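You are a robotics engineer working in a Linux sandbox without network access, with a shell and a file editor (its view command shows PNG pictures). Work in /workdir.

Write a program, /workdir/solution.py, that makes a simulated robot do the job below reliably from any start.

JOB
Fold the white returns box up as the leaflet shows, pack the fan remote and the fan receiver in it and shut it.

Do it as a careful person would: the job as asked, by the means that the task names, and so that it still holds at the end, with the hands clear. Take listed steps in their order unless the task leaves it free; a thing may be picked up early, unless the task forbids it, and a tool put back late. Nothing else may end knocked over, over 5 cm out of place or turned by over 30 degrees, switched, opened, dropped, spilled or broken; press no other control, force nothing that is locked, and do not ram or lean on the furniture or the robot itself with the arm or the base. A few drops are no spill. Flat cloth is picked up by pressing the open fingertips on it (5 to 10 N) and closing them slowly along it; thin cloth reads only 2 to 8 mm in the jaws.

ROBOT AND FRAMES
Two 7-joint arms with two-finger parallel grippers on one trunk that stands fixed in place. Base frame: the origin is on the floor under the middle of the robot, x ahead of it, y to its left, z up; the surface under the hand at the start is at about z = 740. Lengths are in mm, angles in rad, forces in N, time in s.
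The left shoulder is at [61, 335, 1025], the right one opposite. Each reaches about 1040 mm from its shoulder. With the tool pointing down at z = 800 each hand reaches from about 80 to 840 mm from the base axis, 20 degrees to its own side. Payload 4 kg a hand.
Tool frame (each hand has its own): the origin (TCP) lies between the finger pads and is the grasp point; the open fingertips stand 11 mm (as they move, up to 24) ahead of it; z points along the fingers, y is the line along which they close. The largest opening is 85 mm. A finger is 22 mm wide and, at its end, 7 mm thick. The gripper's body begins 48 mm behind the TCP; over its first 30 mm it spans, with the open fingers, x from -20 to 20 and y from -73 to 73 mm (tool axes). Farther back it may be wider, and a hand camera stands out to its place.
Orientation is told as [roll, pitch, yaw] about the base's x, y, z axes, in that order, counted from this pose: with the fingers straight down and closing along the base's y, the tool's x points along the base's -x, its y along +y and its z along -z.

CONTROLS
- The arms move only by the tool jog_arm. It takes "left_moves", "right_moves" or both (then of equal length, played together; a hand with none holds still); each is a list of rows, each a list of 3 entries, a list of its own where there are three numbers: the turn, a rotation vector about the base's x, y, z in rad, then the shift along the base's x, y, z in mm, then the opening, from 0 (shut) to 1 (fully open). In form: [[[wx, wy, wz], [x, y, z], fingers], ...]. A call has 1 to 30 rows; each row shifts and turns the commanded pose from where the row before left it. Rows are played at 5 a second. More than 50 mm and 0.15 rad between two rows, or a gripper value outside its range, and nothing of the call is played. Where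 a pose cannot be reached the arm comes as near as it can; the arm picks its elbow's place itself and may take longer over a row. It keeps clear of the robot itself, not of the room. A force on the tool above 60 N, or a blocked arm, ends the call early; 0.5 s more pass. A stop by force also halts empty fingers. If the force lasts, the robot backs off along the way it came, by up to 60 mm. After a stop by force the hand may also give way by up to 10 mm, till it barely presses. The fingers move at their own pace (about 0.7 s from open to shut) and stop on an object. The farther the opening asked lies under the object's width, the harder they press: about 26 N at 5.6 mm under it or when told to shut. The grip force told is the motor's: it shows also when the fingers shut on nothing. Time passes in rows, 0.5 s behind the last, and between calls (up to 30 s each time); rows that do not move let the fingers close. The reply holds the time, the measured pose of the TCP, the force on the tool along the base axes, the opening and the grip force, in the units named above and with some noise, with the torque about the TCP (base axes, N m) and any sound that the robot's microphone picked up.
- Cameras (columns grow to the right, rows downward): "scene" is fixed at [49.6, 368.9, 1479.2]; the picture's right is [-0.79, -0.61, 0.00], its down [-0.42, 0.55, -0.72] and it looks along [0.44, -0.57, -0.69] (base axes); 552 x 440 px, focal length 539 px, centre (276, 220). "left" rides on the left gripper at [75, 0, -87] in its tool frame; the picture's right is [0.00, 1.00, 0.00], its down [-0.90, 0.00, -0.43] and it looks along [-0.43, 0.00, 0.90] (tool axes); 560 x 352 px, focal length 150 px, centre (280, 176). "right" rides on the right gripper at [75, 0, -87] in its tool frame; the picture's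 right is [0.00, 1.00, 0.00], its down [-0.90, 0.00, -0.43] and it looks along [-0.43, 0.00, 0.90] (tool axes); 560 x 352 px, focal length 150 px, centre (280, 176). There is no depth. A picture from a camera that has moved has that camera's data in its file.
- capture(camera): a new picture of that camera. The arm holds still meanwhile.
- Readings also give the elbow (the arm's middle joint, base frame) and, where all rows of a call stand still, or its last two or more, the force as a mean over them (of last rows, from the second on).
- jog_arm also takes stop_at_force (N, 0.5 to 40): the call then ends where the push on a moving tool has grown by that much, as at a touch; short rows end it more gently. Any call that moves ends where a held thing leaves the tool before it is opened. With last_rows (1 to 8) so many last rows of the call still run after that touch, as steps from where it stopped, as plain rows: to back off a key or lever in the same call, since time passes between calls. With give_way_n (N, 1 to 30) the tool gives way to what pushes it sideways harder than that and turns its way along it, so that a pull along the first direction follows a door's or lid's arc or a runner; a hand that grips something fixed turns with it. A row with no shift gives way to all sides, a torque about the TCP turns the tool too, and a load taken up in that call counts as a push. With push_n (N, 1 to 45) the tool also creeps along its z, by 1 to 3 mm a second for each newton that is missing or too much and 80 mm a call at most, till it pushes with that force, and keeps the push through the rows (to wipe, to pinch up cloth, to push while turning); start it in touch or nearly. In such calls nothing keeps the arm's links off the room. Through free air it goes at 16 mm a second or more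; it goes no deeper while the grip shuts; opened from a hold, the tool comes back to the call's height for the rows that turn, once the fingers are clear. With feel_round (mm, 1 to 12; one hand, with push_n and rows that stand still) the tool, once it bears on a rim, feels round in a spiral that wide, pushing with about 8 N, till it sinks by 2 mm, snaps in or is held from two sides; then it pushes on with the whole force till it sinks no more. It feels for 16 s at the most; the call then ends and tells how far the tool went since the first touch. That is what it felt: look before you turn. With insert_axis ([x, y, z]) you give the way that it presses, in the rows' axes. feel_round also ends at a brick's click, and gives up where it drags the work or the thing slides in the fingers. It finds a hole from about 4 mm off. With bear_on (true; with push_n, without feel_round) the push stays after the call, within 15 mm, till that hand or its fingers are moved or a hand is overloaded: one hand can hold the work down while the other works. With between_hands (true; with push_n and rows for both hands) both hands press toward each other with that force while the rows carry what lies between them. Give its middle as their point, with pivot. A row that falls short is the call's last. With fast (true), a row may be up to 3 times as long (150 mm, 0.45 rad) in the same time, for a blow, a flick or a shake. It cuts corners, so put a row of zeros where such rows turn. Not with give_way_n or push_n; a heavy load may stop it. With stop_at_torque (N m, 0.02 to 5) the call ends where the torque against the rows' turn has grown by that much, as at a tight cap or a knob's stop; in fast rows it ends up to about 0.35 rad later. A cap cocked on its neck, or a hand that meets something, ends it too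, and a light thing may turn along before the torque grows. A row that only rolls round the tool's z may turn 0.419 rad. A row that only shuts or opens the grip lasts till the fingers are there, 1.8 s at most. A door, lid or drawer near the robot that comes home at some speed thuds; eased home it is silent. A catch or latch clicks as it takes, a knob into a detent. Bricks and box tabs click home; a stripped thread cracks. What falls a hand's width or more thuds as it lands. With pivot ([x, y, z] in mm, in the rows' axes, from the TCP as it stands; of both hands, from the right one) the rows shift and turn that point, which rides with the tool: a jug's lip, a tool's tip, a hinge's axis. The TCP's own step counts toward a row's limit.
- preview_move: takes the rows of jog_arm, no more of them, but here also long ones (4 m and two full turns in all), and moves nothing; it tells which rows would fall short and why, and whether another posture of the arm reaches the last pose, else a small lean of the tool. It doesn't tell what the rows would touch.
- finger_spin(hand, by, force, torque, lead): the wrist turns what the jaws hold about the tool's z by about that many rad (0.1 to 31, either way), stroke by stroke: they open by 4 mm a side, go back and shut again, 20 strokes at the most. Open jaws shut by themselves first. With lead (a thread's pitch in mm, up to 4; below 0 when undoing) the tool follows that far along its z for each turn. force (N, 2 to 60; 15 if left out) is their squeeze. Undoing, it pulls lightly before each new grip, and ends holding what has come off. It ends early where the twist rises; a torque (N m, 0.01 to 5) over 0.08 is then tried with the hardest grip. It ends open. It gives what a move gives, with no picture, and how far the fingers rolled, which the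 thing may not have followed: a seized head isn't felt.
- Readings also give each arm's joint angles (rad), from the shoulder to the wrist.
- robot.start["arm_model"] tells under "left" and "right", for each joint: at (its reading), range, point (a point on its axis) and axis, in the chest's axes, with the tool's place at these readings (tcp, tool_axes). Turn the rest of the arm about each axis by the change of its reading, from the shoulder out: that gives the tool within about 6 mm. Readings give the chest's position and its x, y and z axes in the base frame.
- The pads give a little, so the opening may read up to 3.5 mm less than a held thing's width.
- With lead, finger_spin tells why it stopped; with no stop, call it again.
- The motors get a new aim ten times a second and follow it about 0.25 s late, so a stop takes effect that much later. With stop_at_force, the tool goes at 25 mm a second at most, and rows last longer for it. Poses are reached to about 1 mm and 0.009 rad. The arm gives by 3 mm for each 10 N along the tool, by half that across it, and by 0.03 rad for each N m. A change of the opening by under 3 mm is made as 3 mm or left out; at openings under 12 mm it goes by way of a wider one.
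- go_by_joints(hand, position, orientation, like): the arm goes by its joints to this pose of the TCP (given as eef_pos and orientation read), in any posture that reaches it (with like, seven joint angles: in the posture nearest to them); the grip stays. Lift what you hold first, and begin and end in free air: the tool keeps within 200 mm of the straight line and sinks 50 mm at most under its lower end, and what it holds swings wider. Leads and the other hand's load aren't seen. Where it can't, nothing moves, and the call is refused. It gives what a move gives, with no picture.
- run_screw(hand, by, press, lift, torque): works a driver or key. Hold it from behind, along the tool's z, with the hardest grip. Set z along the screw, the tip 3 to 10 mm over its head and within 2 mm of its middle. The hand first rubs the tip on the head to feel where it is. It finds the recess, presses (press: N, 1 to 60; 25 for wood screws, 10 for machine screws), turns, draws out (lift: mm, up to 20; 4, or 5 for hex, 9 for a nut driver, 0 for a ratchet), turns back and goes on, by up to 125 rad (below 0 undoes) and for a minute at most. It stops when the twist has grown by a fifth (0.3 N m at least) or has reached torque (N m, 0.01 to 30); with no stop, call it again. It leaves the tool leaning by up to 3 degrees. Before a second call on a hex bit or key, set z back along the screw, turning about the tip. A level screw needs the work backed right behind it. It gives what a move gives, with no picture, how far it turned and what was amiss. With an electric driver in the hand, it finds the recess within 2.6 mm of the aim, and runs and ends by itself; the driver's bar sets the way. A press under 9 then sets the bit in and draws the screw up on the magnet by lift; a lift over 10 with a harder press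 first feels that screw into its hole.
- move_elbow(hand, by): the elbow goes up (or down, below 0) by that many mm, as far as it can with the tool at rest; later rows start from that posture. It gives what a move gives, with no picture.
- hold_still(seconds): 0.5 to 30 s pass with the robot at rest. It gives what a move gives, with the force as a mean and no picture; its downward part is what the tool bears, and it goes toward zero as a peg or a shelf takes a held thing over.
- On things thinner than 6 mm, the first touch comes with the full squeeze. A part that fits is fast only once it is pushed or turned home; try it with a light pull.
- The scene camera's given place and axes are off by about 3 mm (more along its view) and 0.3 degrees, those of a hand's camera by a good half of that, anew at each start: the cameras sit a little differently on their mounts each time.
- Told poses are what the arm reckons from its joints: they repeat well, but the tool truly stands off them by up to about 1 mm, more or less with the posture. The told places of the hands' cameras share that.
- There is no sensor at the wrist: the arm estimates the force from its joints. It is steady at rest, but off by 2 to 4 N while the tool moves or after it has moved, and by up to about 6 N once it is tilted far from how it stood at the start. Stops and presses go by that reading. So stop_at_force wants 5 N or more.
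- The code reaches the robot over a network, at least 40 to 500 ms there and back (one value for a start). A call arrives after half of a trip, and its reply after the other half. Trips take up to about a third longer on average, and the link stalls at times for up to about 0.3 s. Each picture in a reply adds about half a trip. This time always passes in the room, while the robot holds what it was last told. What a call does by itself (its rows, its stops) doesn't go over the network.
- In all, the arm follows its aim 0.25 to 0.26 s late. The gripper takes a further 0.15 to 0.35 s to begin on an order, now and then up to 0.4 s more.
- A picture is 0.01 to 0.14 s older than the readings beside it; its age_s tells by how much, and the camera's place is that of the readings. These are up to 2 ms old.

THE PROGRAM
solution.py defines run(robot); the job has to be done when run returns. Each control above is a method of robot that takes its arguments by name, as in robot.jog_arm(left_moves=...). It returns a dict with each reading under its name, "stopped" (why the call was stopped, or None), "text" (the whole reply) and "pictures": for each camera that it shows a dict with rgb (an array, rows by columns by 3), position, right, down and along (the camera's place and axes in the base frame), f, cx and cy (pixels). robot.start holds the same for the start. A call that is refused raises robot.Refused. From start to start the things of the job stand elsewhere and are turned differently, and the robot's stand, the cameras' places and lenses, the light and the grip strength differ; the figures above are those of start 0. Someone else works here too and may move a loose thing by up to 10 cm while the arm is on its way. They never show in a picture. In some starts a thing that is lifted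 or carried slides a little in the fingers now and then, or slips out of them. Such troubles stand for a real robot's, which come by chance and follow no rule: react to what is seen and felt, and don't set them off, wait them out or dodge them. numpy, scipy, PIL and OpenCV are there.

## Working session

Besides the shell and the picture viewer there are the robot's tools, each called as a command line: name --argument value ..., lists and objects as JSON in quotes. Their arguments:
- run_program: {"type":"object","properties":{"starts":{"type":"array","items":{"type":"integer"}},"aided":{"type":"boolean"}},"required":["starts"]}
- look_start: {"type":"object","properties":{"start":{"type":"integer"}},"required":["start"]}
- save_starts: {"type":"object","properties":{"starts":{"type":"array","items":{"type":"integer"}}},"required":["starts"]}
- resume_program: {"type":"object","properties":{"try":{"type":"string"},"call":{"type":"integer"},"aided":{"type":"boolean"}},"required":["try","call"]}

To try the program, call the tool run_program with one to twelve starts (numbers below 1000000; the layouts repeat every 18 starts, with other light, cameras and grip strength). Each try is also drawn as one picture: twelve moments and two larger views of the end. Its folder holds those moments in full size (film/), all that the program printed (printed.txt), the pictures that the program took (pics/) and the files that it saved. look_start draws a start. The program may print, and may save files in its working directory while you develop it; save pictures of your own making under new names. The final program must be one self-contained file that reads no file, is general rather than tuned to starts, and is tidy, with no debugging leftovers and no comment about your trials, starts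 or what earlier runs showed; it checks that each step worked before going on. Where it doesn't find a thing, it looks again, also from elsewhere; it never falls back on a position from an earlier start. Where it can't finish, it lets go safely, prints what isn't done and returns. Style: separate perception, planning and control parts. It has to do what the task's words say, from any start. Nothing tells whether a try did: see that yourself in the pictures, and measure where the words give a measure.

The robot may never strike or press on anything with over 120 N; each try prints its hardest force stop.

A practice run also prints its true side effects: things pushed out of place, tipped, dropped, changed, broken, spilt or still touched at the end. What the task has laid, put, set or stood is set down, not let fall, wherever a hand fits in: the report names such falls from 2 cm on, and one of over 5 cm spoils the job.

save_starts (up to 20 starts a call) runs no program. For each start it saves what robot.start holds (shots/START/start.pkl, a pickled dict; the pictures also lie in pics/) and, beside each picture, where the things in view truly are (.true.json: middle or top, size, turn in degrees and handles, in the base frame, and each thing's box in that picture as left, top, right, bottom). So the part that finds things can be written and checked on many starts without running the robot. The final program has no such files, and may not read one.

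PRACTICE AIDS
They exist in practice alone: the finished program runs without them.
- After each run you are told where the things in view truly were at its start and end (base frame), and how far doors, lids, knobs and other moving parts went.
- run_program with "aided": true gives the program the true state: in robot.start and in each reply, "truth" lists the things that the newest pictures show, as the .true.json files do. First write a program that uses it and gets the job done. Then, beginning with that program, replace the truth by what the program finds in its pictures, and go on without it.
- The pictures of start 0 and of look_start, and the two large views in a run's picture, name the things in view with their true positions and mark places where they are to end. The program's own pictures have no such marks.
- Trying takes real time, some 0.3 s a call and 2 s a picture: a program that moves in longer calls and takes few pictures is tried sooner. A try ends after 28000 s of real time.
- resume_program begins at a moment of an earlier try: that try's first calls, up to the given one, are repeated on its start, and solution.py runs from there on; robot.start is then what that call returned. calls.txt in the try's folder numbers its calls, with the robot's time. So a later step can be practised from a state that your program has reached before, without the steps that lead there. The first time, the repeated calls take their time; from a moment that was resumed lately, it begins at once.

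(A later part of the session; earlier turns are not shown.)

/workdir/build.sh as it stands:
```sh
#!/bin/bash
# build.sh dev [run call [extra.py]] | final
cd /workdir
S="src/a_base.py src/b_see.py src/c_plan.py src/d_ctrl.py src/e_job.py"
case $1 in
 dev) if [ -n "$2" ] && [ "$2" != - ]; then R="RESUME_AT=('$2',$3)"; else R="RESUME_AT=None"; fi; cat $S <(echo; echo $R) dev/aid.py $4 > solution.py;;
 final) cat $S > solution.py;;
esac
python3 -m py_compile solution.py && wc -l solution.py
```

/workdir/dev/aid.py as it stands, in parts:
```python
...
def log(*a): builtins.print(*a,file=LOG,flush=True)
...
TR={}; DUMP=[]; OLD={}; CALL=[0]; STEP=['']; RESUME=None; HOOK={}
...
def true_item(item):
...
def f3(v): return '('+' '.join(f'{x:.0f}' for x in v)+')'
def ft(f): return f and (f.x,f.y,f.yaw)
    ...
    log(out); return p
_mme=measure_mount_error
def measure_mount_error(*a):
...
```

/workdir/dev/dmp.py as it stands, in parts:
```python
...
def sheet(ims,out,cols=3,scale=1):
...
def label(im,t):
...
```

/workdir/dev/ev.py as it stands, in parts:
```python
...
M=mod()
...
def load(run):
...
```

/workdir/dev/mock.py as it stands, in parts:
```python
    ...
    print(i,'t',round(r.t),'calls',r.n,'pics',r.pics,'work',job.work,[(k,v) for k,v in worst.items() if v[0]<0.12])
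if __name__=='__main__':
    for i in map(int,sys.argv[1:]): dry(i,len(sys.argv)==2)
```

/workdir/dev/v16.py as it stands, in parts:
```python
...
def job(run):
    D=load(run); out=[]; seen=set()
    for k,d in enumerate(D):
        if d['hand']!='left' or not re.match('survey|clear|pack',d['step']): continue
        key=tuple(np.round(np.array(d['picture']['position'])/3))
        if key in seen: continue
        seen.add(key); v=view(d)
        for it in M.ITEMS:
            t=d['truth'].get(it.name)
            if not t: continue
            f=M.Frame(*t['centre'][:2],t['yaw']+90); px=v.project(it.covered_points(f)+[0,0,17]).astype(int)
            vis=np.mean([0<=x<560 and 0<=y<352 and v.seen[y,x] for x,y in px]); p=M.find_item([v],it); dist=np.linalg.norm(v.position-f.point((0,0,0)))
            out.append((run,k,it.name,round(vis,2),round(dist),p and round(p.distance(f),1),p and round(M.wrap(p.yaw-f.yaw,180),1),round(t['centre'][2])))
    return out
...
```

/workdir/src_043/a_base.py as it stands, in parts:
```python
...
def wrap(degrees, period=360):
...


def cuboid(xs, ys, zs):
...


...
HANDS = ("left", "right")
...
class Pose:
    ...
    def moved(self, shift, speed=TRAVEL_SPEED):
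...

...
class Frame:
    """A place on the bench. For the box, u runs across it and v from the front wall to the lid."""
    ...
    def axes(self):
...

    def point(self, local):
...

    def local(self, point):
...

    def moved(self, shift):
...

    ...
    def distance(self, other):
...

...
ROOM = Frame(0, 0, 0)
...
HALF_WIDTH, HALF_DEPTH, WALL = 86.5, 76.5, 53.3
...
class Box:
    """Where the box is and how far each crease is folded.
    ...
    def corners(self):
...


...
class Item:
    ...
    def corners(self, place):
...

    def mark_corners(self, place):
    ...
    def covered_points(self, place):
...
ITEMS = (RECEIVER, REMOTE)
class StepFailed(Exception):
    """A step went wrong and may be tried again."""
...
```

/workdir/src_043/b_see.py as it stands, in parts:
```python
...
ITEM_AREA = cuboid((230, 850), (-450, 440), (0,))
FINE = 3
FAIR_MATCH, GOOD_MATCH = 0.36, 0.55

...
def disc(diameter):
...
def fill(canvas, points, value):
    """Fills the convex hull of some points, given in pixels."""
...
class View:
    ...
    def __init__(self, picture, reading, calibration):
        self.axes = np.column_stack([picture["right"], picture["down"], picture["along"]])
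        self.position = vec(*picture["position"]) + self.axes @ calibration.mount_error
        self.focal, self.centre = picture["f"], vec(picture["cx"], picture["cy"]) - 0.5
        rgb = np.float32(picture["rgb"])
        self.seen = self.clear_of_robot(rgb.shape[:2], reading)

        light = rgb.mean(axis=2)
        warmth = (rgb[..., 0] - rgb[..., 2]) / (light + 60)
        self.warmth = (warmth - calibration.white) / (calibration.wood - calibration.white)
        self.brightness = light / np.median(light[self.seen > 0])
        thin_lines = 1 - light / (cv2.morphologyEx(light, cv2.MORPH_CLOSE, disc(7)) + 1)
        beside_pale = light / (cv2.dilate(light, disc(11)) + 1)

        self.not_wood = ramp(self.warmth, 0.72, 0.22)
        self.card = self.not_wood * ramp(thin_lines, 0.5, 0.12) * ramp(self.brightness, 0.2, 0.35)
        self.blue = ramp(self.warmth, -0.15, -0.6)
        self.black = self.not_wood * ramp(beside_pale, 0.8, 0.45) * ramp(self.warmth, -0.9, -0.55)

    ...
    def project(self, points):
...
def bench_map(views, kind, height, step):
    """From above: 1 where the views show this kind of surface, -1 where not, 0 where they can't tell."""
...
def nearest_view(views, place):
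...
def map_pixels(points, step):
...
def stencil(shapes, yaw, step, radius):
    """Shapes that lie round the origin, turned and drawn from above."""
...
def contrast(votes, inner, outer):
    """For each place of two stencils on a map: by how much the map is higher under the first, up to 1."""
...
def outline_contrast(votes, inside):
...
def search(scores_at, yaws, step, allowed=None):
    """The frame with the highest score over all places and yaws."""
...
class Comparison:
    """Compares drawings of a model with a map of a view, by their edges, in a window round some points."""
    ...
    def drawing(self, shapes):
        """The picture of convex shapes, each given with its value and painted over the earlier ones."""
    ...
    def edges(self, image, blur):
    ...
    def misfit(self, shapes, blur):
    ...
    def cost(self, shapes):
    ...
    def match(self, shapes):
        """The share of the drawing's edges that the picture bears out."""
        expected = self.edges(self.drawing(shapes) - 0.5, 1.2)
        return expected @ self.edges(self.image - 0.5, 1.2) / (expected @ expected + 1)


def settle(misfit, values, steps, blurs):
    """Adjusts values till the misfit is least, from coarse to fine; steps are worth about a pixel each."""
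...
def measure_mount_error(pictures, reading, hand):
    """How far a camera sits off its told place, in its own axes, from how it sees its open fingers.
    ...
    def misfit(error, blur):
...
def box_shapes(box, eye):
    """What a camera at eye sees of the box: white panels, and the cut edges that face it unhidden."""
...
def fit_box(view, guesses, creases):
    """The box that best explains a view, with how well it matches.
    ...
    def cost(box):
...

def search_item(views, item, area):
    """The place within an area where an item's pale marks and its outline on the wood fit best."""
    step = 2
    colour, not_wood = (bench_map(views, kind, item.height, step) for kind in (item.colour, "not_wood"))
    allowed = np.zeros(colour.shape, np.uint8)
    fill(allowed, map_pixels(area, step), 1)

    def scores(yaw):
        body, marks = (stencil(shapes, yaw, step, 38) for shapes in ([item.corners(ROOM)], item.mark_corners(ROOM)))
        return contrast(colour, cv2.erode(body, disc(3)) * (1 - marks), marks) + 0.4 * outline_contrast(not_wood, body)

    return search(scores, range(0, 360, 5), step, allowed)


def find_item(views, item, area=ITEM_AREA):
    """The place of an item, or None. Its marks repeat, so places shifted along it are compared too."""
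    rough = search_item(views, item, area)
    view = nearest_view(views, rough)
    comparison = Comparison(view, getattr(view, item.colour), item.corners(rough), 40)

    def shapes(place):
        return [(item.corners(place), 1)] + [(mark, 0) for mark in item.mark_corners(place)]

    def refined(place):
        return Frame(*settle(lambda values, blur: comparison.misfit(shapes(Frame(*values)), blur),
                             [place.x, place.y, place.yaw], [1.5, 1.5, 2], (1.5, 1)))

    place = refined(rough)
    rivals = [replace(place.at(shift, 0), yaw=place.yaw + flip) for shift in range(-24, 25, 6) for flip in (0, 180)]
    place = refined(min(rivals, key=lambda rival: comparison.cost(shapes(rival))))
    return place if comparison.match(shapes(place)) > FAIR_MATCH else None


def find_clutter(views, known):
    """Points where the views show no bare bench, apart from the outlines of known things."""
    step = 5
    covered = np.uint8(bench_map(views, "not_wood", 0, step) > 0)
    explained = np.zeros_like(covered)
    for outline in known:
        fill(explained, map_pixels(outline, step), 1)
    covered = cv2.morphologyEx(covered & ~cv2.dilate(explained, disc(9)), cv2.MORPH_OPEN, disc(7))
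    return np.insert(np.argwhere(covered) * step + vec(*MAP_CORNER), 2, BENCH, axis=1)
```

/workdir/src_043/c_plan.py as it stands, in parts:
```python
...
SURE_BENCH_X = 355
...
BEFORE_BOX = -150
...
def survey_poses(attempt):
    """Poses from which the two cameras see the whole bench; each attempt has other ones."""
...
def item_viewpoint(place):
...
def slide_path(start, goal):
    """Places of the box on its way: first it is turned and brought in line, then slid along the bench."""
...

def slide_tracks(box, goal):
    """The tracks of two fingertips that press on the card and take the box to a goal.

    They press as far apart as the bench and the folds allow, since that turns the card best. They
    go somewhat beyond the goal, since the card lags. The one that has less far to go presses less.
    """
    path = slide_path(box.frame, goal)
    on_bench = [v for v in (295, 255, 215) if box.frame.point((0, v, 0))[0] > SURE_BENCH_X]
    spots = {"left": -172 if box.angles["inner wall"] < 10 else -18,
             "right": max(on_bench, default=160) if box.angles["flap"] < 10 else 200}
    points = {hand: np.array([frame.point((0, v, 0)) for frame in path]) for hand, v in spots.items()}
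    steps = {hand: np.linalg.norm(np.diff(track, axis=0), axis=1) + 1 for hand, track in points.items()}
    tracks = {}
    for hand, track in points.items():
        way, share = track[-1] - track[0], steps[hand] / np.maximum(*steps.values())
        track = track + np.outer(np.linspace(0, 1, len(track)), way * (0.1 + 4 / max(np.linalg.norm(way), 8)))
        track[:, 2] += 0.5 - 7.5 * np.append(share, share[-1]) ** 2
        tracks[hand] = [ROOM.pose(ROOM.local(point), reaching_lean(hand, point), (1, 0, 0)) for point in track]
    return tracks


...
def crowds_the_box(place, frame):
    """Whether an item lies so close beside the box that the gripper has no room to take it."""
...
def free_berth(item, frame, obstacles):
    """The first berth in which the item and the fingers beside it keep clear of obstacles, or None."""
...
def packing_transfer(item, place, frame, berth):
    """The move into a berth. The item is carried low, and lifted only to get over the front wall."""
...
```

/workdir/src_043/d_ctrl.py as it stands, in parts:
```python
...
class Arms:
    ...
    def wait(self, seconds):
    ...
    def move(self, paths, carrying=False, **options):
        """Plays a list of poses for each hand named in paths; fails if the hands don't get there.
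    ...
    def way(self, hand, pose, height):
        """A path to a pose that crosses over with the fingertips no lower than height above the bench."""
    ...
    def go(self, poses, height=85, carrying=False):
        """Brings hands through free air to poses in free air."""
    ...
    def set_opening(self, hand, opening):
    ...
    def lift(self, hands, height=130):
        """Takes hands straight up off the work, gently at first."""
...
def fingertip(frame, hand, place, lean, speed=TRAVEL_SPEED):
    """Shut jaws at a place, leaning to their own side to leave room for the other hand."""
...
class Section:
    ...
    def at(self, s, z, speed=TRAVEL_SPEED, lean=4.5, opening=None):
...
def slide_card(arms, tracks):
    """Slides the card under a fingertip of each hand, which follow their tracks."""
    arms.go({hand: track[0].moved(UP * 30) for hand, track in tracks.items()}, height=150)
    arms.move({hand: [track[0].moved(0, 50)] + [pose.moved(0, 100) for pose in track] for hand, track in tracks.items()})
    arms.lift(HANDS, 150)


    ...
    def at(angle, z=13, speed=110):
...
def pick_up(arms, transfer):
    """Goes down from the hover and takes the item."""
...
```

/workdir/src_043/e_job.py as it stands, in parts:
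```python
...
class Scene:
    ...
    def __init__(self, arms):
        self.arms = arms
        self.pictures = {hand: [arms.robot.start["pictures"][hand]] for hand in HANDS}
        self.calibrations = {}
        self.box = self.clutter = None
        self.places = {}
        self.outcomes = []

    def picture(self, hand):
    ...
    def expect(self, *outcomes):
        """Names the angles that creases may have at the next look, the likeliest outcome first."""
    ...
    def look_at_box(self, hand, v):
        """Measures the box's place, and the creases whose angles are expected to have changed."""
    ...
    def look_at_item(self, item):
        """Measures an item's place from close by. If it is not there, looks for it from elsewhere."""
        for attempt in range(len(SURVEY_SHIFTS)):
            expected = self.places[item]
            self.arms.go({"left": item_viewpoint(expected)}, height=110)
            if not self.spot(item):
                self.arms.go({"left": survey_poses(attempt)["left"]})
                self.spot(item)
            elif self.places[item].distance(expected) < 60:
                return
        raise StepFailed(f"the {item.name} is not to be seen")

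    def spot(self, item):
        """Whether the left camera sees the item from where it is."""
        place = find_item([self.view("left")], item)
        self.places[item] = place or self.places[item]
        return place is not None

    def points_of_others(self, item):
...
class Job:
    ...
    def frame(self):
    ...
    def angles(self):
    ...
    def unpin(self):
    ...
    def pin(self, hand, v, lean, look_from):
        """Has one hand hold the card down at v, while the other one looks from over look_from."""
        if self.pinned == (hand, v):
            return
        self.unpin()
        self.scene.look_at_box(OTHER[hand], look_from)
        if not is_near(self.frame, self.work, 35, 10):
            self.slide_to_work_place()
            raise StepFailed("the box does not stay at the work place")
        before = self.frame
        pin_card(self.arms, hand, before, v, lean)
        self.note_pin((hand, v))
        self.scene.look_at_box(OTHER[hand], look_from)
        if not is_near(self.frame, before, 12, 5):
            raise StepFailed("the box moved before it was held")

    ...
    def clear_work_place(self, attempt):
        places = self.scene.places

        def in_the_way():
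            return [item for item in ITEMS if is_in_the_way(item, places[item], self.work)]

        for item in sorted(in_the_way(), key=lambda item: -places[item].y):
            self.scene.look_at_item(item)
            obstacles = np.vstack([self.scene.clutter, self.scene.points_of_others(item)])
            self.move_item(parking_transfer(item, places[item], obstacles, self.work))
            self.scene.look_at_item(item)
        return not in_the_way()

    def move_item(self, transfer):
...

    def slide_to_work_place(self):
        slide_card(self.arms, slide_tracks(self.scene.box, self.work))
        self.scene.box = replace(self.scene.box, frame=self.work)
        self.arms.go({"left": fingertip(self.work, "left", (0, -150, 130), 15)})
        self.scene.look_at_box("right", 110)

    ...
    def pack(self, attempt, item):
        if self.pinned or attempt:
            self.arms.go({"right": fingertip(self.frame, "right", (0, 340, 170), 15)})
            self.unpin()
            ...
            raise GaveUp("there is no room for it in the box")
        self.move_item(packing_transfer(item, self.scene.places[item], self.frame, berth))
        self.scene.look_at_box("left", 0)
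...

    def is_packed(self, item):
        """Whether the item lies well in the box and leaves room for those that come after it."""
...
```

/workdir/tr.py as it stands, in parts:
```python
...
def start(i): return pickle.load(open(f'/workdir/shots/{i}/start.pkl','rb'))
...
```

View /workdir/runs/043_start22/film.png

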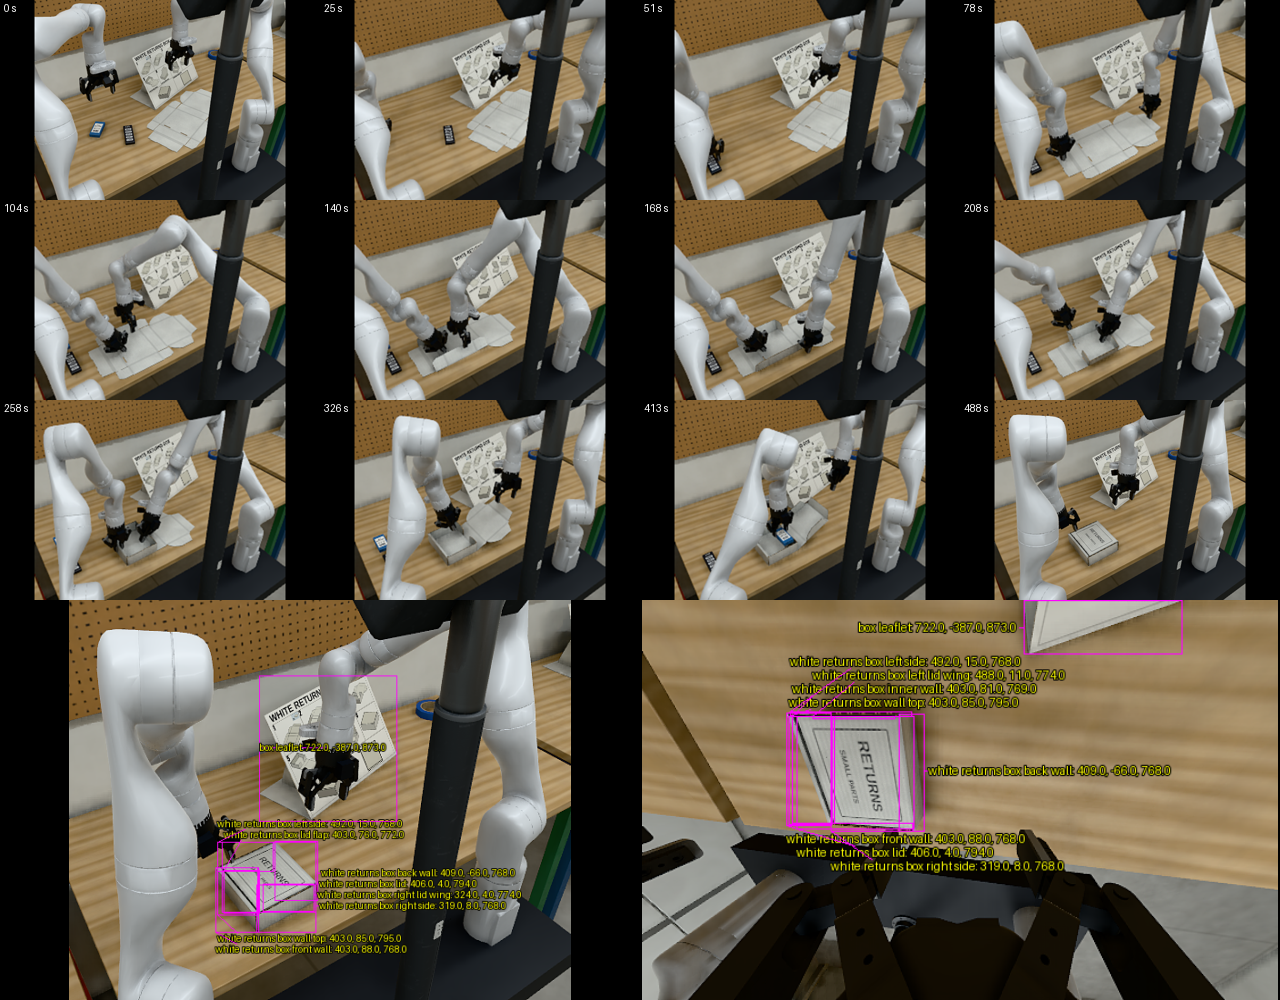

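```bash
cd /workdir; python3 - <<'EOF'
p='src/c_plan.py'; s=open(p).read()
a=s.index('def slide_tracks'); b=s.index('    tracks = {}\n')
s=s[:a]+'''def slide_spots(box):
    """The v at which each hand presses to slide the box: as far apart as the bench and the folds allow.

    Once the back wall is folded only the floor is pressed, since pressing the lid too would flatten it.
    """
    spots = {"left": -172 if box.angles["inner wall"] < 10 else 0}
    if box.angles["back wall"] < 10:
        spots["right"] = next((v for v in (295, 255, 215) if box.frame.point((0, v, 0))[0] > SURE_BENCH_X), 160)
    return spots


def slide_tracks(start, goal, spots):
    """The tracks of fingertips that press on the card at these spots and take it to a goal.

    They go somewhat beyond the goal, since the card lags. The one that has less far to go presses less.
    """
    points = {hand: np.array([frame.point((0, v, 0)) for frame in slide_path(start, goal)]) for hand, v in spots.items()}
    steps = {hand: np.linalg.norm(np.diff(track, axis=0), axis=1) + 1 for hand, track in points.items()}
'''+s[b:]
s=s.replace("steps[hand] / np.maximum(*steps.values())","steps[hand] / np.max(list(steps.values()), axis=0)")
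open(p,'w').write(s)
p='src/d_ctrl.py'; s=open(p).read()
s=s.replace('''"""Slides the card under a fingertip of each hand, which follow their tracks."""''','''"""Slides the card under fingertips that follow their tracks."""''').replace("    arms.lift(HANDS, 150)","    arms.lift(list(tracks), 150)")
open(p,'w').write(s)
p='src/e_job.py'; s=open(p).read()
s=s.replace('''    def slide_to_work_place(self):
        slide_card(self.arms, slide_tracks(self.scene.box, self.work))
''','''    def slide_to_work_place(self, spots):
        slide_card(self.arms, slide_tracks(self.frame, self.work, spots))
''')
s=s.replace('''            self.slide_to_work_place()
            raise StepFailed("the box does not''','''            self.slide_to_work_place(slide_spots(self.scene.box))
            raise StepFailed("the box does not''')
s=s.replace('''        self.slide_to_work_place()
        return is_near''','''        self.slide_to_work_place(slide_spots(self.scene.box))
        return is_near''')
a=s.index("        self.scene.look_at_item(item)\n        if self.is_packed"); b=s.index("        self.move_item(packing_transfer")
s=s[:a]+'''        for other in ITEMS:
            if attempt and other != item:
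                self.scene.look_at_item(other)
        self.scene.look_at_item(item)
        if self.is_packed(item):
            return True
        berth = free_berth(item, self.frame, self.scene.points_of_others(item))
        if not berth:
            raise StepFailed("there is no room for it in the box")
        if crowds_the_box(self.scene.places[item], self.frame):
            self.work = self.frame.at(0, 50)
            self.slide_to_work_place({"left": berth[1]})
            return False
'''+s[b:]
open(p,'w').write(s)
EOF
python3 dev/mock.py 3 4 | cut -c1-60; ./build.sh dev 043_start31 202; grep "STEP pack\|STEP shut" runs/043_start19/log.txt; sed -n 200,204p runs/043_start31/calls.txt | cut -c1-100
```

```text
3 t 510 calls 229 pics 42 work Frame(x=419.5849916887905, y=
4 t 508 calls 228 pics 42 work Frame(x=400.0, y=10, yaw=180)
1735 solution.py
STEP pack fan receiver try0 #182 t394
STEP pack fan remote try0 #201 t428
STEP shut  try0 #216 t455
200 431.1 s capture
201 432.9 s jog_arm
202 433.0 s capture
203 437.5 s jog_arm
204 437.6 s capture
```

resume_program --try "043_start31" --call 202 --aided true

```text
start 31: the program ran to its end; ended at 555 s after 61 calls; force stops 0; side effects: none; picture: runs/044_start31/film.png
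truly, at the start (base frame, mm): white returns box middle [430.0, -179.0, 741.0], turned -171.0 degrees; fan remote middle [478.0, 55.0, 748.0], turned -88.0 degrees; white returns box inside top [431.0, -181.0, 743.0], turned -171.0 degrees; fan receiver middle [676.0, 151.0, 749.0], turned -62.0 degrees; white returns box left lid wing middle [564.0, -365.0, 741.0], turned to 0.0 degrees (shut 90.0, open 0.0); white returns box lid middle [462.0, -378.0, 741.0], turned to 0.0 degrees (shut 90.0, open 0.0); white returns box back wall middle [447.0, -281.0, 741.0], turned to -0.0 degrees (shut 90.0, open 0.0); white returns box left back ear middle [558.0, -262.0, 741.0], turned to 0.0 degrees (shut 90.0, open 0.0); white returns box lid flap middle [477.0, -470.0, 741.0], turned to 0.0 degrees (shut 90.0, open 0.0); white returns box right lid wing middle [362.0, -397.0, 741.0], turned to 0.0 degrees (shut 90.0, open 0.0); white returns box right back ear middle [335.0, -298.0, 741.0], turned to 0.0 degrees (shut 90.0, open 0.0); white returns box left side middle [542.0, -161.0, 741.0], turned to -0.0 degrees (shut 90.0, open 0.0); white returns box inner wall middle [405.0, -19.0, 741.0], turned to -0.0 degrees (shut 90.0, open 0.0); white returns box left front ear middle [526.0, -60.0, 741.0], turned to -0.0 degrees (shut 90.0, open 0.0); white returns box right side middle [319.0, -197.0, 741.0], turned to -0.0 degrees (shut 90.0, open 0.0); white returns box wall top middle [409.0, -48.0, 741.0], turned to -0.0 degrees (shut 90.0, open 0.0)
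truly, at the end (base frame, mm): white returns box wall top middle [455.0, 31.0, 795.0], turned to 85.1 degrees (shut 90.0, open 0.0); white returns box lid flap middle [455.0, 23.0, 774.0], turned to 87.8 degrees (shut 90.0, open 0.0); white returns box front wall middle [455.0, 34.0, 768.0], turned to 89.5 degrees (shut 90.0, open 0.0); white returns box inner wall middle [455.0, 27.0, 769.0], turned to 94.1 degrees (shut 90.0, open 0.0); white returns box back wall middle [457.0, -120.0, 768.0], turned to 87.6 degrees (shut 90.0, open 0.0); white returns box lid middle [456.0, -50.0, 795.0], turned to 91.9 degrees (shut 90.0, open 0.0); white returns box right lid wing middle [374.0, -48.0, 775.0], turned to 89.8 degrees (shut 90.0, open 0.0); white returns box right side middle [369.0, -44.0, 768.0], turned to 89.2 degrees (shut 90.0, open 0.0); white returns box left lid wing middle [539.0, -45.0, 775.0], turned to 88.7 degrees (shut 90.0, open 0.0); white returns box left side middle [543.0, -41.0, 768.0], turned to 89.2 degrees (shut 90.0, open 0.0); box leaflet middle [775.0, -159.0, 873.0], turned -105.0 degrees
truly, parts that move: white returns box left lid wing turns from 90 (shut) to 0 (open) degrees: 0 at the start, 0 to 163.3 on the way, 88.7 at the end; white returns box lid turns from 90 (shut) to 0 (open) degrees: 0 at the start, 0 to 91.9 on the way, 91.9 at the end; white returns box back wall turns from 90 (shut) to 0 (open) degrees: -0 at the start, -0 to 90.5 on the way, 87.6 at the end; white returns box left back ear turns from 90 (shut) to 0 (open) degrees: 0 at the start, -10.6 to 172 on the way, 89.5 at the end; white returns box lid flap turns from 90 (shut) to 0 (open) degrees: 0 at the start, 0 to 105.4 on the way, 87.8 at the end; white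 returns box right lid wing turns from 90 (shut) to 0 (open) degrees: 0 at the start, 0 to 165.2 on the way, 89.8 at the end; white returns box right back ear turns from 90 (shut) to 0 (open) degrees: 0 at the start, -10.8 to 172 on the way, 89.5 at the end; white returns box left side turns from 90 (shut) to 0 (open) degrees: -0 at the start, -0 to 139.7 on the way, 89.2 at the end
  failed: stopped in row 14 (left hand): the held thing left the tool; the commanded pose 
retry pack fan remote 0 # 211
retry pack fan remote 1 # 229
The box is folded, packed and shut.
real 570 angles B=0 FRONT=90 WT=85 IW=94 BW=88 LID=92 FLAP=88 FS=89 FW=89 FBE=90 FFE=90 NS=89 NW=90 NBE=90 NFE=90
```

```bash
cd /workdir; cat > dev/x2.py <<'EOF'

DROPS={'fan receiver':-66,'fan remote':-84}
def before(job):
    arms,scene=job.arms,job.scene
    arms.go({"right": fingertip(job.frame, "right", (0, 340, 170), 15)}); job.unpin(); scene.expect({"back wall": 25}); scene.look_at_box("left", 0)
    for item in ITEMS:
        scene.look_at_item(item); t=packing_transfer(item,scene.places[item],job.frame,item.berths[0])
        arms.go({"left": t.hover}, height=80); pick_up(arms,t)
        over=t.way[3].moved(job.frame.axes@(0,DROPS[item.name]-BEFORE_BOX,0))
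        arms.move({'left':t.way[:4]+[over]},carrying=True); arms.set_opening('left',item.width+14); arms.wait(1); arms.lift(['left'],150)
        print(item.name,job.frame.local(TR[item.name]['centre']).round(),{k:v for k,v in TR[item.name].items() if k not in('name',)})
        arms.go({'left':item_viewpoint(job.frame.at(0,-80))}); scene.picture('left'); arms.go({'left':survey_poses(0)['left']}); scene.picture('left')
        print(item.name,job.frame.local(TR[item.name]['centre']).round(),{k:v for k,v in TR[item.name].items() if k not in('name',)})
HOOK['before']=before; HOOK['end']=0
EOF
./build.sh dev 043_start19 182 dev/x2.py
```

```text
1749 solution.py
```

resume_program --try "043_start19" --call 182 --aided true

```text
start 19: the program ran to its end; ended at 447 s after 32 calls; force stops 0; side effects: returns remote was dropped, not set down; returns receiver was dropped, not set down; fan remote was let fall 7 cm into its place; fan receiver was let fall 7 cm into its place; picture: runs/045_start19/film.png
truly, at the start (base frame, mm): white returns box middle [533.0, -245.0, 741.0], turned 145.0 degrees; fan remote middle [580.0, 7.0, 748.0], turned -75.0 degrees; white returns box inside top [532.0, -246.0, 743.0], turned 145.0 degrees; fan receiver middle [406.0, 124.0, 749.0], turned -164.0 degrees; white returns box right front ear middle [498.0, -96.0, 741.0], turned to -0.0 degrees (shut 90.0, open 0.0); white returns box back wall middle [475.0, -330.0, 741.0], turned to -0.0 degrees (shut 90.0, open 0.0); white returns box right back ear middle [382.0, -265.0, 741.0], turned to 0.0 degrees (shut 90.0, open 0.0); white returns box inner wall middle [626.0, -111.0, 741.0], turned to -0.0 degrees (shut 90.0, open 0.0); white returns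 box right side middle [440.0, -180.0, 741.0], turned to -0.0 degrees (shut 90.0, open 0.0); white returns box wall top middle [609.0, -135.0, 741.0], turned to -0.0 degrees (shut 90.0, open 0.0); white returns box lid middle [419.0, -410.0, 741.0], turned to 0.0 degrees (shut 90.0, open 0.0); white returns box right lid wing middle [333.0, -355.0, 741.0], turned to 0.0 degrees (shut 90.0, open 0.0); white returns box left back ear middle [568.0, -393.0, 741.0], turned to 0.0 degrees (shut 90.0, open 0.0); white returns box front wall middle [592.0, -160.0, 741.0], turned to -0.0 degrees (shut 90.0, open 0.0); white returns box left side middle [627.0, -309.0, 741.0], turned to -0.0 degrees (shut 90.0, open 0.0); white returns box left lid wing middle [502.0, -471.0, 741.0], turned to 0.0 degrees (shut 90.0, open 0.0)
truly, at the end (base frame, mm): white returns box middle [482.0, 13.0, 741.0], turned -179.0 degrees; fan remote middle [499.0, 168.0, 748.0], turned 126.0 degrees; white returns box inside top [482.0, 11.0, 743.0], turned -179.0 degrees; fan receiver middle [461.0, 34.0, 752.0], turned 91.0 degrees; white returns box lid flap middle [489.0, -245.0, 849.0], turned to 49.3 degrees (shut 90.0, open 0.0); white returns box lid middle [487.0, -176.0, 796.0], turned to 2.6 degrees (shut 90.0, open 0.0); white returns box left lid wing middle [569.0, -168.0, 815.0], turned to 89.6 degrees (shut 90.0, open 0.0); white returns box right lid wing middle [405.0, -172.0, 815.0], turned to 89.7 degrees (shut 90.0, open 0.0); white returns box wall top middle [481.0, 86.0, 795.0], turned to 84.7 degrees (shut 90.0, open 0.0); white returns box front wall middle [481.0, 90.0, 768.0], turned to 89.5 degrees (shut 90.0, open 0.0); white returns box inner wall middle [481.0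, 83.0, 769.0], turned to 94.5 degrees (shut 90.0, open 0.0); white returns box left front ear middle [538.0, 88.0, 768.0], turned to 89.6 degrees (shut 90.0, open 0.0); white returns box right side middle [396.0, 11.0, 768.0], turned to 89.0 degrees (shut 90.0, open 0.0); white returns box back wall middle [485.0, -88.0, 752.0], turned to 24.3 degrees (shut 90.0, open 0.0); white returns box left side middle [569.0, 15.0, 768.0], turned to 89.0 degrees (shut 90.0, open 0.0); white returns box left back ear middle [542.0, -60.0, 768.0], turned to 88.1 degrees (shut 90.0, open 0.0)
truly, parts that move: white returns box right front ear turns from 90 (shut) to 0 (open) degrees: -0 at the start, -9.5 to 172 on the way, 89.6 at the end; white returns box back wall turns from 90 (shut) to 0 (open) degrees: -0 at the start, -0 to 84 on the way, 24.3 at the end; white returns box right back ear turns from 90 (shut) to 0 (open) degrees: 0 at the start, -9.5 to 172 on the way, 88.3 at the end; white returns box inner wall turns from 90 (shut) to 0 (open) degrees: -0 at the start, -0.2 to 123 on the way, 94.5 at the end; white returns box right side turns from 90 (shut) to 0 (open) degrees: -0 at the start, -0 to 139.2 on the way, 89 at the end; white returns box wall top turns from 90 (shut) to 0 (open) degrees: -0 at the start, -0.1 to 85.7 on the way, 84.7 at the end; white returns box lid turns from 90 (shut) to 0 (open) degrees: 0 at the start, 0 to 15 on the way, 2.6 at the end; white returns box right lid wing turns from 90 (shut) to 0 (open) degrees: 0 at the start, 0 to 165.4 on the way, 89.7 at the end
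fan receiver [ 21. -21.  12.] {'centre': [461.0, 35.0, 752.0], 'size': [50.0, 95.0, 18.0], 'yaw': 91.0, 'tilt': 180, 'foot_top_z': [743.0, 761.0], 't': 196}
fan receiver [ 21. -21.  12.] {'centre': [461.0, 35.0, 752.0], 'size': [50.0, 95.0, 18.0], 'yaw': 91.0, 'tilt': 180, 'foot_top_z': [743.0, 761.0], 't': 200}
fan remote [ -20. -153.    8.] {'centre': [499.0, 168.0, 748.0], 'size': [45.0, 120.0, 17.0], 'yaw': 126.0, 'tilt': 180, 'foot_top_z': [740.0, 757.0], 't': 210}
fan remote [ -20. -153.    8.] {'centre': [499.0, 168.0, 748.0], 'size': [45.0, 120.0, 17.0], 'yaw': 126.0, 'tilt': 180, 'foot_top_z': [740.0, 757.0], 't': 214}
The box is folded, packed and shut.
real 155 angles B=0 FRONT=90 WT=85 IW=94 BW=24 LID=3 FLAP=49 FS=89 FW=90 FBE=88 FFE=90 NS=89 NW=90 NBE=88 NFE=90
```

```bash
cd /workdir/dev; python3 - <<'EOF'
from ev import *
D=load('045_start19'); print(len(D))
sheet([label(D[i]['picture']['rgb'],str(i)) for i in (2,5,6)],'/workdir/v/s.png')
EOF
```

```text
7
```

View /workdir/v/s.png

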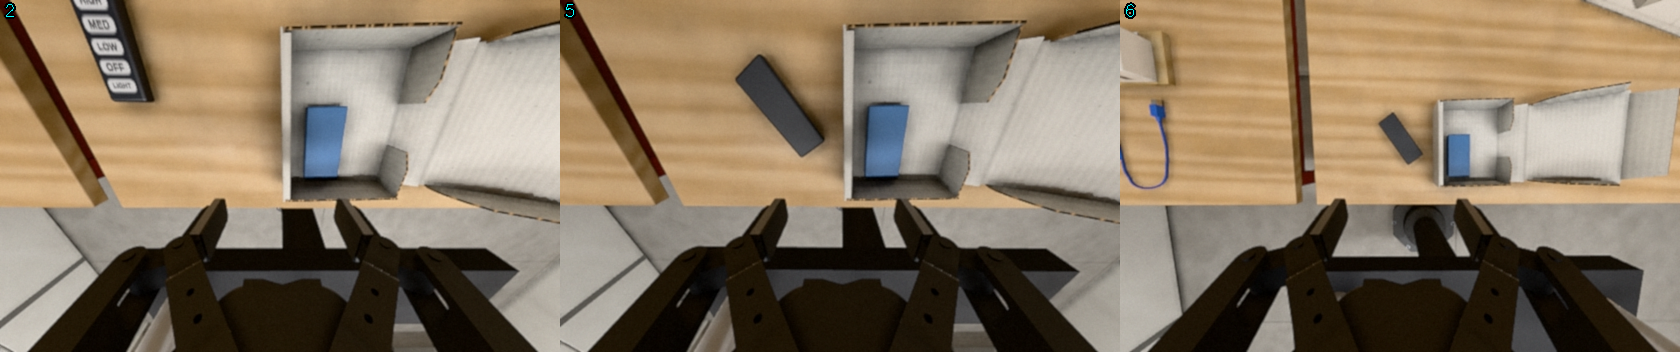

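```bash
cd /workdir; python3 - <<'EOF'
p='src/b_see.py'; s=open(p).read()
a=s.index('def search_item'); b=s.index('def find_clutter')
s=s[:a]+'''def search_item(views, item, area):
    """The place within an area where an item's colour, its pale marks and its outline fit best."""
    step = 2
    colour, not_wood = (bench_map(views, kind, item.height, step) for kind in (item.colour, "not_wood"))
    allowed = np.zeros(colour.shape, np.uint8)
    fill(allowed, map_pixels(area, step), 1)

    def scores(yaw):
        body, marks = (stencil(shapes, yaw, step, 38) for shapes in ([item.corners(ROOM)], item.mark_corners(ROOM)))
        if not item.marks:
            return outline_contrast(colour, body)
        return contrast(colour, cv2.erode(body, disc(3)) * (1 - marks), marks) + 0.4 * outline_contrast(not_wood, body)

    return search(scores, range(0, 360, 5), step, allowed)


def fit_item(views, item, area):
    """An item's place, with how well it matches. Its marks repeat, so places shifted along it compete."""
    rough = search_item(views, item, area)
    view = nearest_view(views, rough)
    comparison = Comparison(view, getattr(view, item.colour), item.corners(rough), 40)

    def shapes(place):
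        return [(item.corners(place), 1)] + [(mark, 0) for mark in item.mark_corners(place)]

    def refined(place):
        return Frame(*settle(lambda values, blur: comparison.misfit(shapes(Frame(*values)), blur),
                             [place.x, place.y, place.yaw], [1.5, 1.5, 2], (1.5, 1)))

    place = refined(rough)
    rivals = [replace(place.at(shift, 0), yaw=place.yaw + flip) for shift in range(-24, 25, 6) for flip in (0, 180)]
    place = refined(min(rivals, key=lambda rival: comparison.cost(shapes(rival))))
    return place, comparison.match(shapes(place))


def find_item(views, item):
    """The place of an item that lies face up, or None."""
    place, match = fit_item(views, item, ITEM_AREA)
    return place if match > FAIR_MATCH else None


def find_upturned_item(views, item, frame):
    """The place of an item that has tumbled off the box's front wall and lies face down, or None."""
    place, match = fit_item(views, replace(item, marks=()), frame.point(cuboid((-110, 110), (-290, HALF_DEPTH), (0,))))
    return place if match > GOOD_MATCH else None


'''+s[b:]
open(p,'w').write(s)
EOF
cd dev; cat > v19.py <<'EOF'
from ev import *
from dataclasses import replace
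from multiprocessing import Pool
def job(run):
    D=load(run); out=[]
    for k,d in enumerate(D):
        if d['hand']!='left' or not (d['step'].startswith('pack') or '045' in run): continue
        v=view(d); fr=M.Frame(*d['box'][0])
        for it in M.ITEMS:
            t=d['truth'].get(it.name); f=M.Frame(*t['centre'][:2],t['yaw']+90)
            p,m=M.fit_item([v],replace(it,marks=()),fr.point(M.cuboid((-110,110),(-290,76),(0,))))
            if t.get('tilt',0)>90:
                q,n=M.fit_item([v],it,M.ITEM_AREA); print(run,k,it.name,'down',round(m,2),round(p.distance(f),1),round(M.wrap(p.yaw-f.yaw,180),1),'up',round(n,2),round(q.distance(f),1))
            elif p.distance(f)>12: out.append((round(float(m),2),run,k,it.name,round(p.distance(f))))
    return out
if __name__=='__main__':
    R=sum(Pool(2).map(job,sys.argv[1:]),[]); print(len(R),sorted(R)[-6:])
EOF
time python3 v19.py 045_start19 043_start18 043_start20 043_start22 043_start27 043_start31 043_start33 042_start11
```

```text
045_start19 2 fan receiver down 0.76 0.7 0.5 up 0.23 85.7
045_start19 3 fan receiver down 0.85 2.8 0.5 up 0.17 65.1
045_start19 4 fan receiver down 0.23 21.7 0.2 up 0.14 68.6
045_start19 5 fan receiver down 0.75 0.5 0.3 up 0.22 85.8
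045_start19 5 fan remote down 0.57 2.9 -0.3 up 0.36 2.9
045_start19 6 fan receiver down 0.85 2.4 1.2 up 0.14 64.6
045_start19 6 fan remote down 0.89 1.9 0.3 up 0.46 1.7
64 [(0.84, '042_start11', 42, 'fan remote', 175), (0.84, '042_start11', 54, 'fan receiver', 238), (0.84, '042_start11', 57, 'fan receiver', 238), (0.84, '042_start11', 60, 'fan receiver', 238), (0.84, '042_start11', 63, 'fan receiver', 238), (0.84, '043_start18', 36, 'fan remote', 277)]
real	1m35.996s
user	2m39.651s
sys	0m2.480s
```

```bash
cd /workdir; python3 - <<'EOF'
p='src/b_see.py'; s=open(p).read()
s=s.replace('''        """The share of the drawing's edges that the picture bears out."""
        expected = self.edges(self.drawing(shapes) - 0.5, 1.2)
        return expected @ self.edges(self.image - 0.5, 1.2) / (expected @ expected + 1)
''','''        """The share of the drawing's edges that the picture bears out, away from the robot's outline."""
        clear = cv2.erode(self.seen, disc(9)).ravel()
        expected = self.edges(self.drawing(shapes), 1.2) * clear
        return expected @ self.edges(self.image, 1.2) / (expected @ expected + 1)
''')
open(p,'w').write(s)
EOF
cd dev; cat > v20.py <<'EOF'
from ev import *
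from dataclasses import replace
from multiprocessing import Pool
import re
def job(run):
    D=load(run); out=[]; seen=set()
    for k,d in enumerate(D):
        if d['hand']!='left' or not (re.match('survey|clear|pack',d['step']) or '045' in run): continue
        key=tuple(np.round(np.array(d['picture']['position'])/3))+(d['step'],)
        if key in seen: continue
        seen.add(key); v=view(d)
        for it in M.ITEMS:
            t=d['truth'].get(it.name)
            if not t: continue
            f=M.Frame(*t['centre'][:2],t['yaw']+90)
            def vis(f):
                px=v.project(it.covered_points(f)+[0,0,17]).astype(int); return round(float(np.mean([0<=x<560 and 0<=y<352 and v.seen[y,x] for x,y in px])),2)
            p,m=M.fit_item([v],it,M.ITEM_AREA); out.append(('up',t.get('tilt',0)>90,round(float(m),2),round(p.distance(f),1),vis(p),vis(f),run,k,it.name))
            if d['step'].startswith('pack') or '045' in run:
                p,m=M.fit_item([v],replace(it,marks=()),M.Frame(*d['box'][0]).point(M.cuboid((-110,110),(-290,76),(0,)))); out.append(('down',t.get('tilt',0)>90,round(float(m),2),round(p.distance(f),1),vis(p),vis(f),run,k,it.name))
    return out
if __name__=='__main__':
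    R=sum(Pool(2).map(job,sys.argv[1:],1),[]); pickle.dump(R,open('/tmp/R.pkl','wb'))
    for kind in('up','down'):
        print(kind,'false, highest'); [print('  ',*r) for r in sorted([r for r in R if r[0]==kind and r[3]>12],key=lambda r:-r[2])[:7]]
        print(kind,'true & visible, lowest'); [print('  ',*r) for r in sorted([r for r in R if r[0]==kind and r[5]>.95 and r[1]==(kind=='down')],key=lambda r:r[2])[:7]]
EOF
time python3 v20.py 045_start19 043_start18 043_start20 043_start22 043_start27 043_start31 043_start33 043_start28 043_start30 043_start34 042_start11
```

```text
up false, highest
   up False 0.8 13.3 0.62 0.69 042_start11 41 fan remote
   up False 0.5 19.2 0.54 0.69 042_start11 4 fan remote
   up False 0.41 13.2 0.77 0.88 043_start22 3 fan remote
   up False 0.31 13.7 0.49 0.62 043_start33 3 fan remote
   up False 0.26 37.6 0.8 0.31 043_start34 34 fan remote
   up False 0.25 503.5 0.74 0.34 043_start18 34 fan remote
   up False 0.24 386.9 0.65 0.0 043_start18 2 fan remote
up true & visible, lowest
   up False 0.52 0.9 1.0 1.0 043_start31 0 fan remote
   up False 0.53 3.6 1.0 1.0 043_start18 0 fan remote
   up False 0.53 1.0 1.0 1.0 043_start31 42 fan remote
   up False 0.53 1.6 1.0 1.0 043_start31 45 fan remote
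   up False 0.54 0.9 1.0 1.0 043_start31 41 fan remote
   up False 0.54 1.7 1.0 1.0 042_start11 0 fan remote
   up False 0.55 1.9 1.0 1.0 043_start27 0 fan remote
down false, highest
   down False 0.94 16.2 0.23 0.31 043_start20 38 fan remote
   down False 0.61 21.5 1.0 1.0 043_start18 39 fan remote
   down False 0.59 50.5 0.49 1.0 043_start18 40 fan remote
   down False 0.55 41.2 1.0 1.0 043_start20 37 fan remote
   down False 0.52 25.3 0.54 0.69 045_start19 2 fan remote
   down False 0.43 29.6 0.95 1.0 043_start34 35 fan receiver
   down False 0.42 30.4 1.0 1.0 043_start34 34 fan receiver
down true & visible, lowest
   down True 0.11 21.7 1.0 0.98 045_start19 4 fan receiver
   down True 0.75 0.7 1.0 1.0 045_start19 2 fan receiver
   down True 0.83 2.4 1.0 1.0 045_start19 6 fan receiver
   down True 0.84 2.8 1.0 1.0 045_start19 3 fan receiver
   down True 0.87 1.9 1.0 1.0 045_start19 6 fan remote
real	6m22.145s
user	11m21.794s
sys	0m6.387s
```

```bash
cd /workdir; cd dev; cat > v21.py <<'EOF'
from ev import *
from dataclasses import replace
import collections
R=collections.defaultdict(list); F=[]
rng=np.random.default_rng(0)
_m=M.Comparison.match
for run in sys.argv[1:]:
    D=load(run)
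    for h in M.HANDS:
        d=[d for d in D if d['hand']==h][0]; st=pickle.load(open(f"/workdir/shots/{int(run.split('start')[1])%18}/start.pkl",'rb'))
        M.Comparison.match=lambda s,sh:(F.append(round(float(_m(s,sh)),2)),F[-1])[1]
        M.measure_mount_error([d['picture']],d['reading'],h); M.Comparison.match=_m
    for k,d in enumerate(D):
        if not d.get('found'): continue
        v=view(d); b=M.Box(M.Frame(*d['found'][0]),*d['found'][1:]); c=M.Comparison(v,v.card,b.corners(),45)
        m=c.match(M.box_shapes(b,v.position)); R[d['step'].split()[0]].append(m)
        if k%6==0:
            g=replace(b,frame=M.Frame(b.frame.x+rng.choice([-1,1])*45,b.frame.y+rng.normal()*40,b.frame.yaw+rng.normal()*10)); f,m=M.fit_box(v,[g],[])
            if f.frame.distance(b.frame)>6: R['false'].append(m)
for k,x in R.items(): print(k,len(x),np.percentile(x,[0,10,50,90,100]).round(2))
print('fingers',sorted(F))
d=load('045_start19')[5]; print(M.fit_item([view(d)],replace(M.REMOTE,marks=()),M.Frame(*d['box'][0]).point(M.cuboid((-110,110),(-290,76),(0,)))),M.fit_item([view(d)],M.REMOTE,M.ITEM_AREA))
EOF
python3 v21.py 043_start{18,19,28,30,31,33,20,22,27,34}
```

```text
survey 10 [0.8  0.81 0.89 0.92 0.92]
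lay_ready 34 [0.68 0.79 0.84 0.87 0.88]
side 40 [0.73 0.81 0.85 0.89 0.91]
false 43 [-0.01  0.    0.04  0.12  0.18]
ear 60 [0.63 0.73 0.8  0.84 0.86]
upright 20 [0.64 0.68 0.76 0.79 0.8 ]
front_wall 11 [0.64 0.68 0.71 0.77 0.78]
inner_wall 10 [0.61 0.61 0.65 0.69 0.7 ]
back_wall 30 [0.72 0.75 0.78 0.83 0.84]
wing 40 [0.72 0.73 0.76 0.79 0.83]
flap 10 [0.74 0.75 0.77 0.78 0.81]
pack 34 [0.43 0.74 0.84 0.86 0.88]
shut 9 [0.6  0.6  0.63 0.7  0.7 ]
fingers [0.4, 0.46, 0.56, 0.57, 0.58, 0.58, 0.6, 0.6, 0.6, 0.6, 0.61, 0.62, 0.63, 0.63, 0.64, 0.64, 0.65, 0.67, 0.67, 0.68]
(Frame(x=np.float64(499.2757379413615), y=np.float64(165.15748155404944), yaw=np.float64(215.65256380308722)), np.float32(0.5630268)) (Frame(x=np.float64(499.0725902921737), y=np.float64(165.13894578613574), yaw=np.float64(35.620906871996986)), np.float32(0.35262686))
```

```bash
cd /workdir; python3 - <<'EOF'
import pickle
R=pickle.load(open('/tmp/R.pkl','rb'))
print(sorted([r[2:] for r in R if r[0]=='down' and r[3]>60])[-4:], len([r for r in R if r[0]=='down' and r[3]>60]))
p='src/b_see.py'; s=open(p).read()
s=s.replace('''    place, match = fit_item(views, replace(item, marks=()), frame.point(cuboid((-110, 110), (-290, HALF_DEPTH), (0,))))
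    return place if match > GOOD_MATCH else None''','''    place, match = fit_item(views, replace(item, marks=()), frame.point(TUMBLE_AREA))
    return place if match > FAIR_MATCH else None''')
s=s.replace("FINE = 3\n","TUMBLE_AREA = cuboid((-110, 110), (-290, HALF_DEPTH), (0,))\nFINE = 3\n")
open(p,'w').write(s)
p='src/e_job.py'; s=open(p).read()
s=s.replace('''                self.arms.go({"left": survey_poses(attempt)["left"]})
                self.spot(item)
''','''                self.arms.go({"left": survey_poses(attempt)["left"]})
                self.maybe_upturned.add(item)
                self.spot(item)
''')
s=s.replace('''        place = find_item([self.view("left")], item)
''','''        views = [self.view("left")]
        place = find_item(views, item)
        if not place and item in self.maybe_upturned:
            place = find_upturned_item(views, item, self.box.frame)
''')
s=s.replace("        self.places = {}\n","        self.places = {}\n        self.maybe_upturned = set()\n")
open(p,'w').write(s)
p='dev/aid.py'; s=open(p).read()
s=s.replace("_mme=measure","""_fui=find_upturned_item
def find_upturned_item(views,item,fr):
    p=_fui(views,item,fr); t=true_item(item); log('   upturned',item.name,p and f3(ft(p)),t and f3(ft(t))); return p
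_mme=measure""")
open(p,'w').write(s)
EOF
cat > dev/x3.py <<'EOF'

DROPS={'fan receiver':-62,'fan remote':-90}
_carry_item=carry
def carry(arms,t):
    v=DROPS.pop(t.item.name,None)
    if v is None: return _carry_item(arms,t)
    over=t.way[3].moved(JOB[0].frame.axes@(0,v-BEFORE_BOX,0))
    arms.move({'left':t.way[:4]+[over]},carrying=True); arms.set_opening('left',t.item.width+14); arms.wait(1)
    print(t.item.name,JOB[0].frame.local(TR[t.item.name]['centre']).round(),TR[t.item.name]['yaw'],TR[t.item.name].get('tilt'))
    raise StepFailed('injected drop')
JOB=[]; HOOK['before']=JOB.append
EOF
./build.sh dev 043_start19 182 dev/x3.py
```

```text
[(0.34, np.float64(373.7), 1.0, 0.34, '043_start18', 37, 'fan remote'), (0.34, np.float64(377.0), 1.0, 0.02, '043_start18', 38, 'fan remote'), (0.37, np.float64(393.4), 1.0, 0.0, '043_start30', 36, 'fan remote'), (0.41, np.float64(311.6), 0.94, 0.18, '043_start22', 40, 'fan receiver')] 62
1770 solution.py
```

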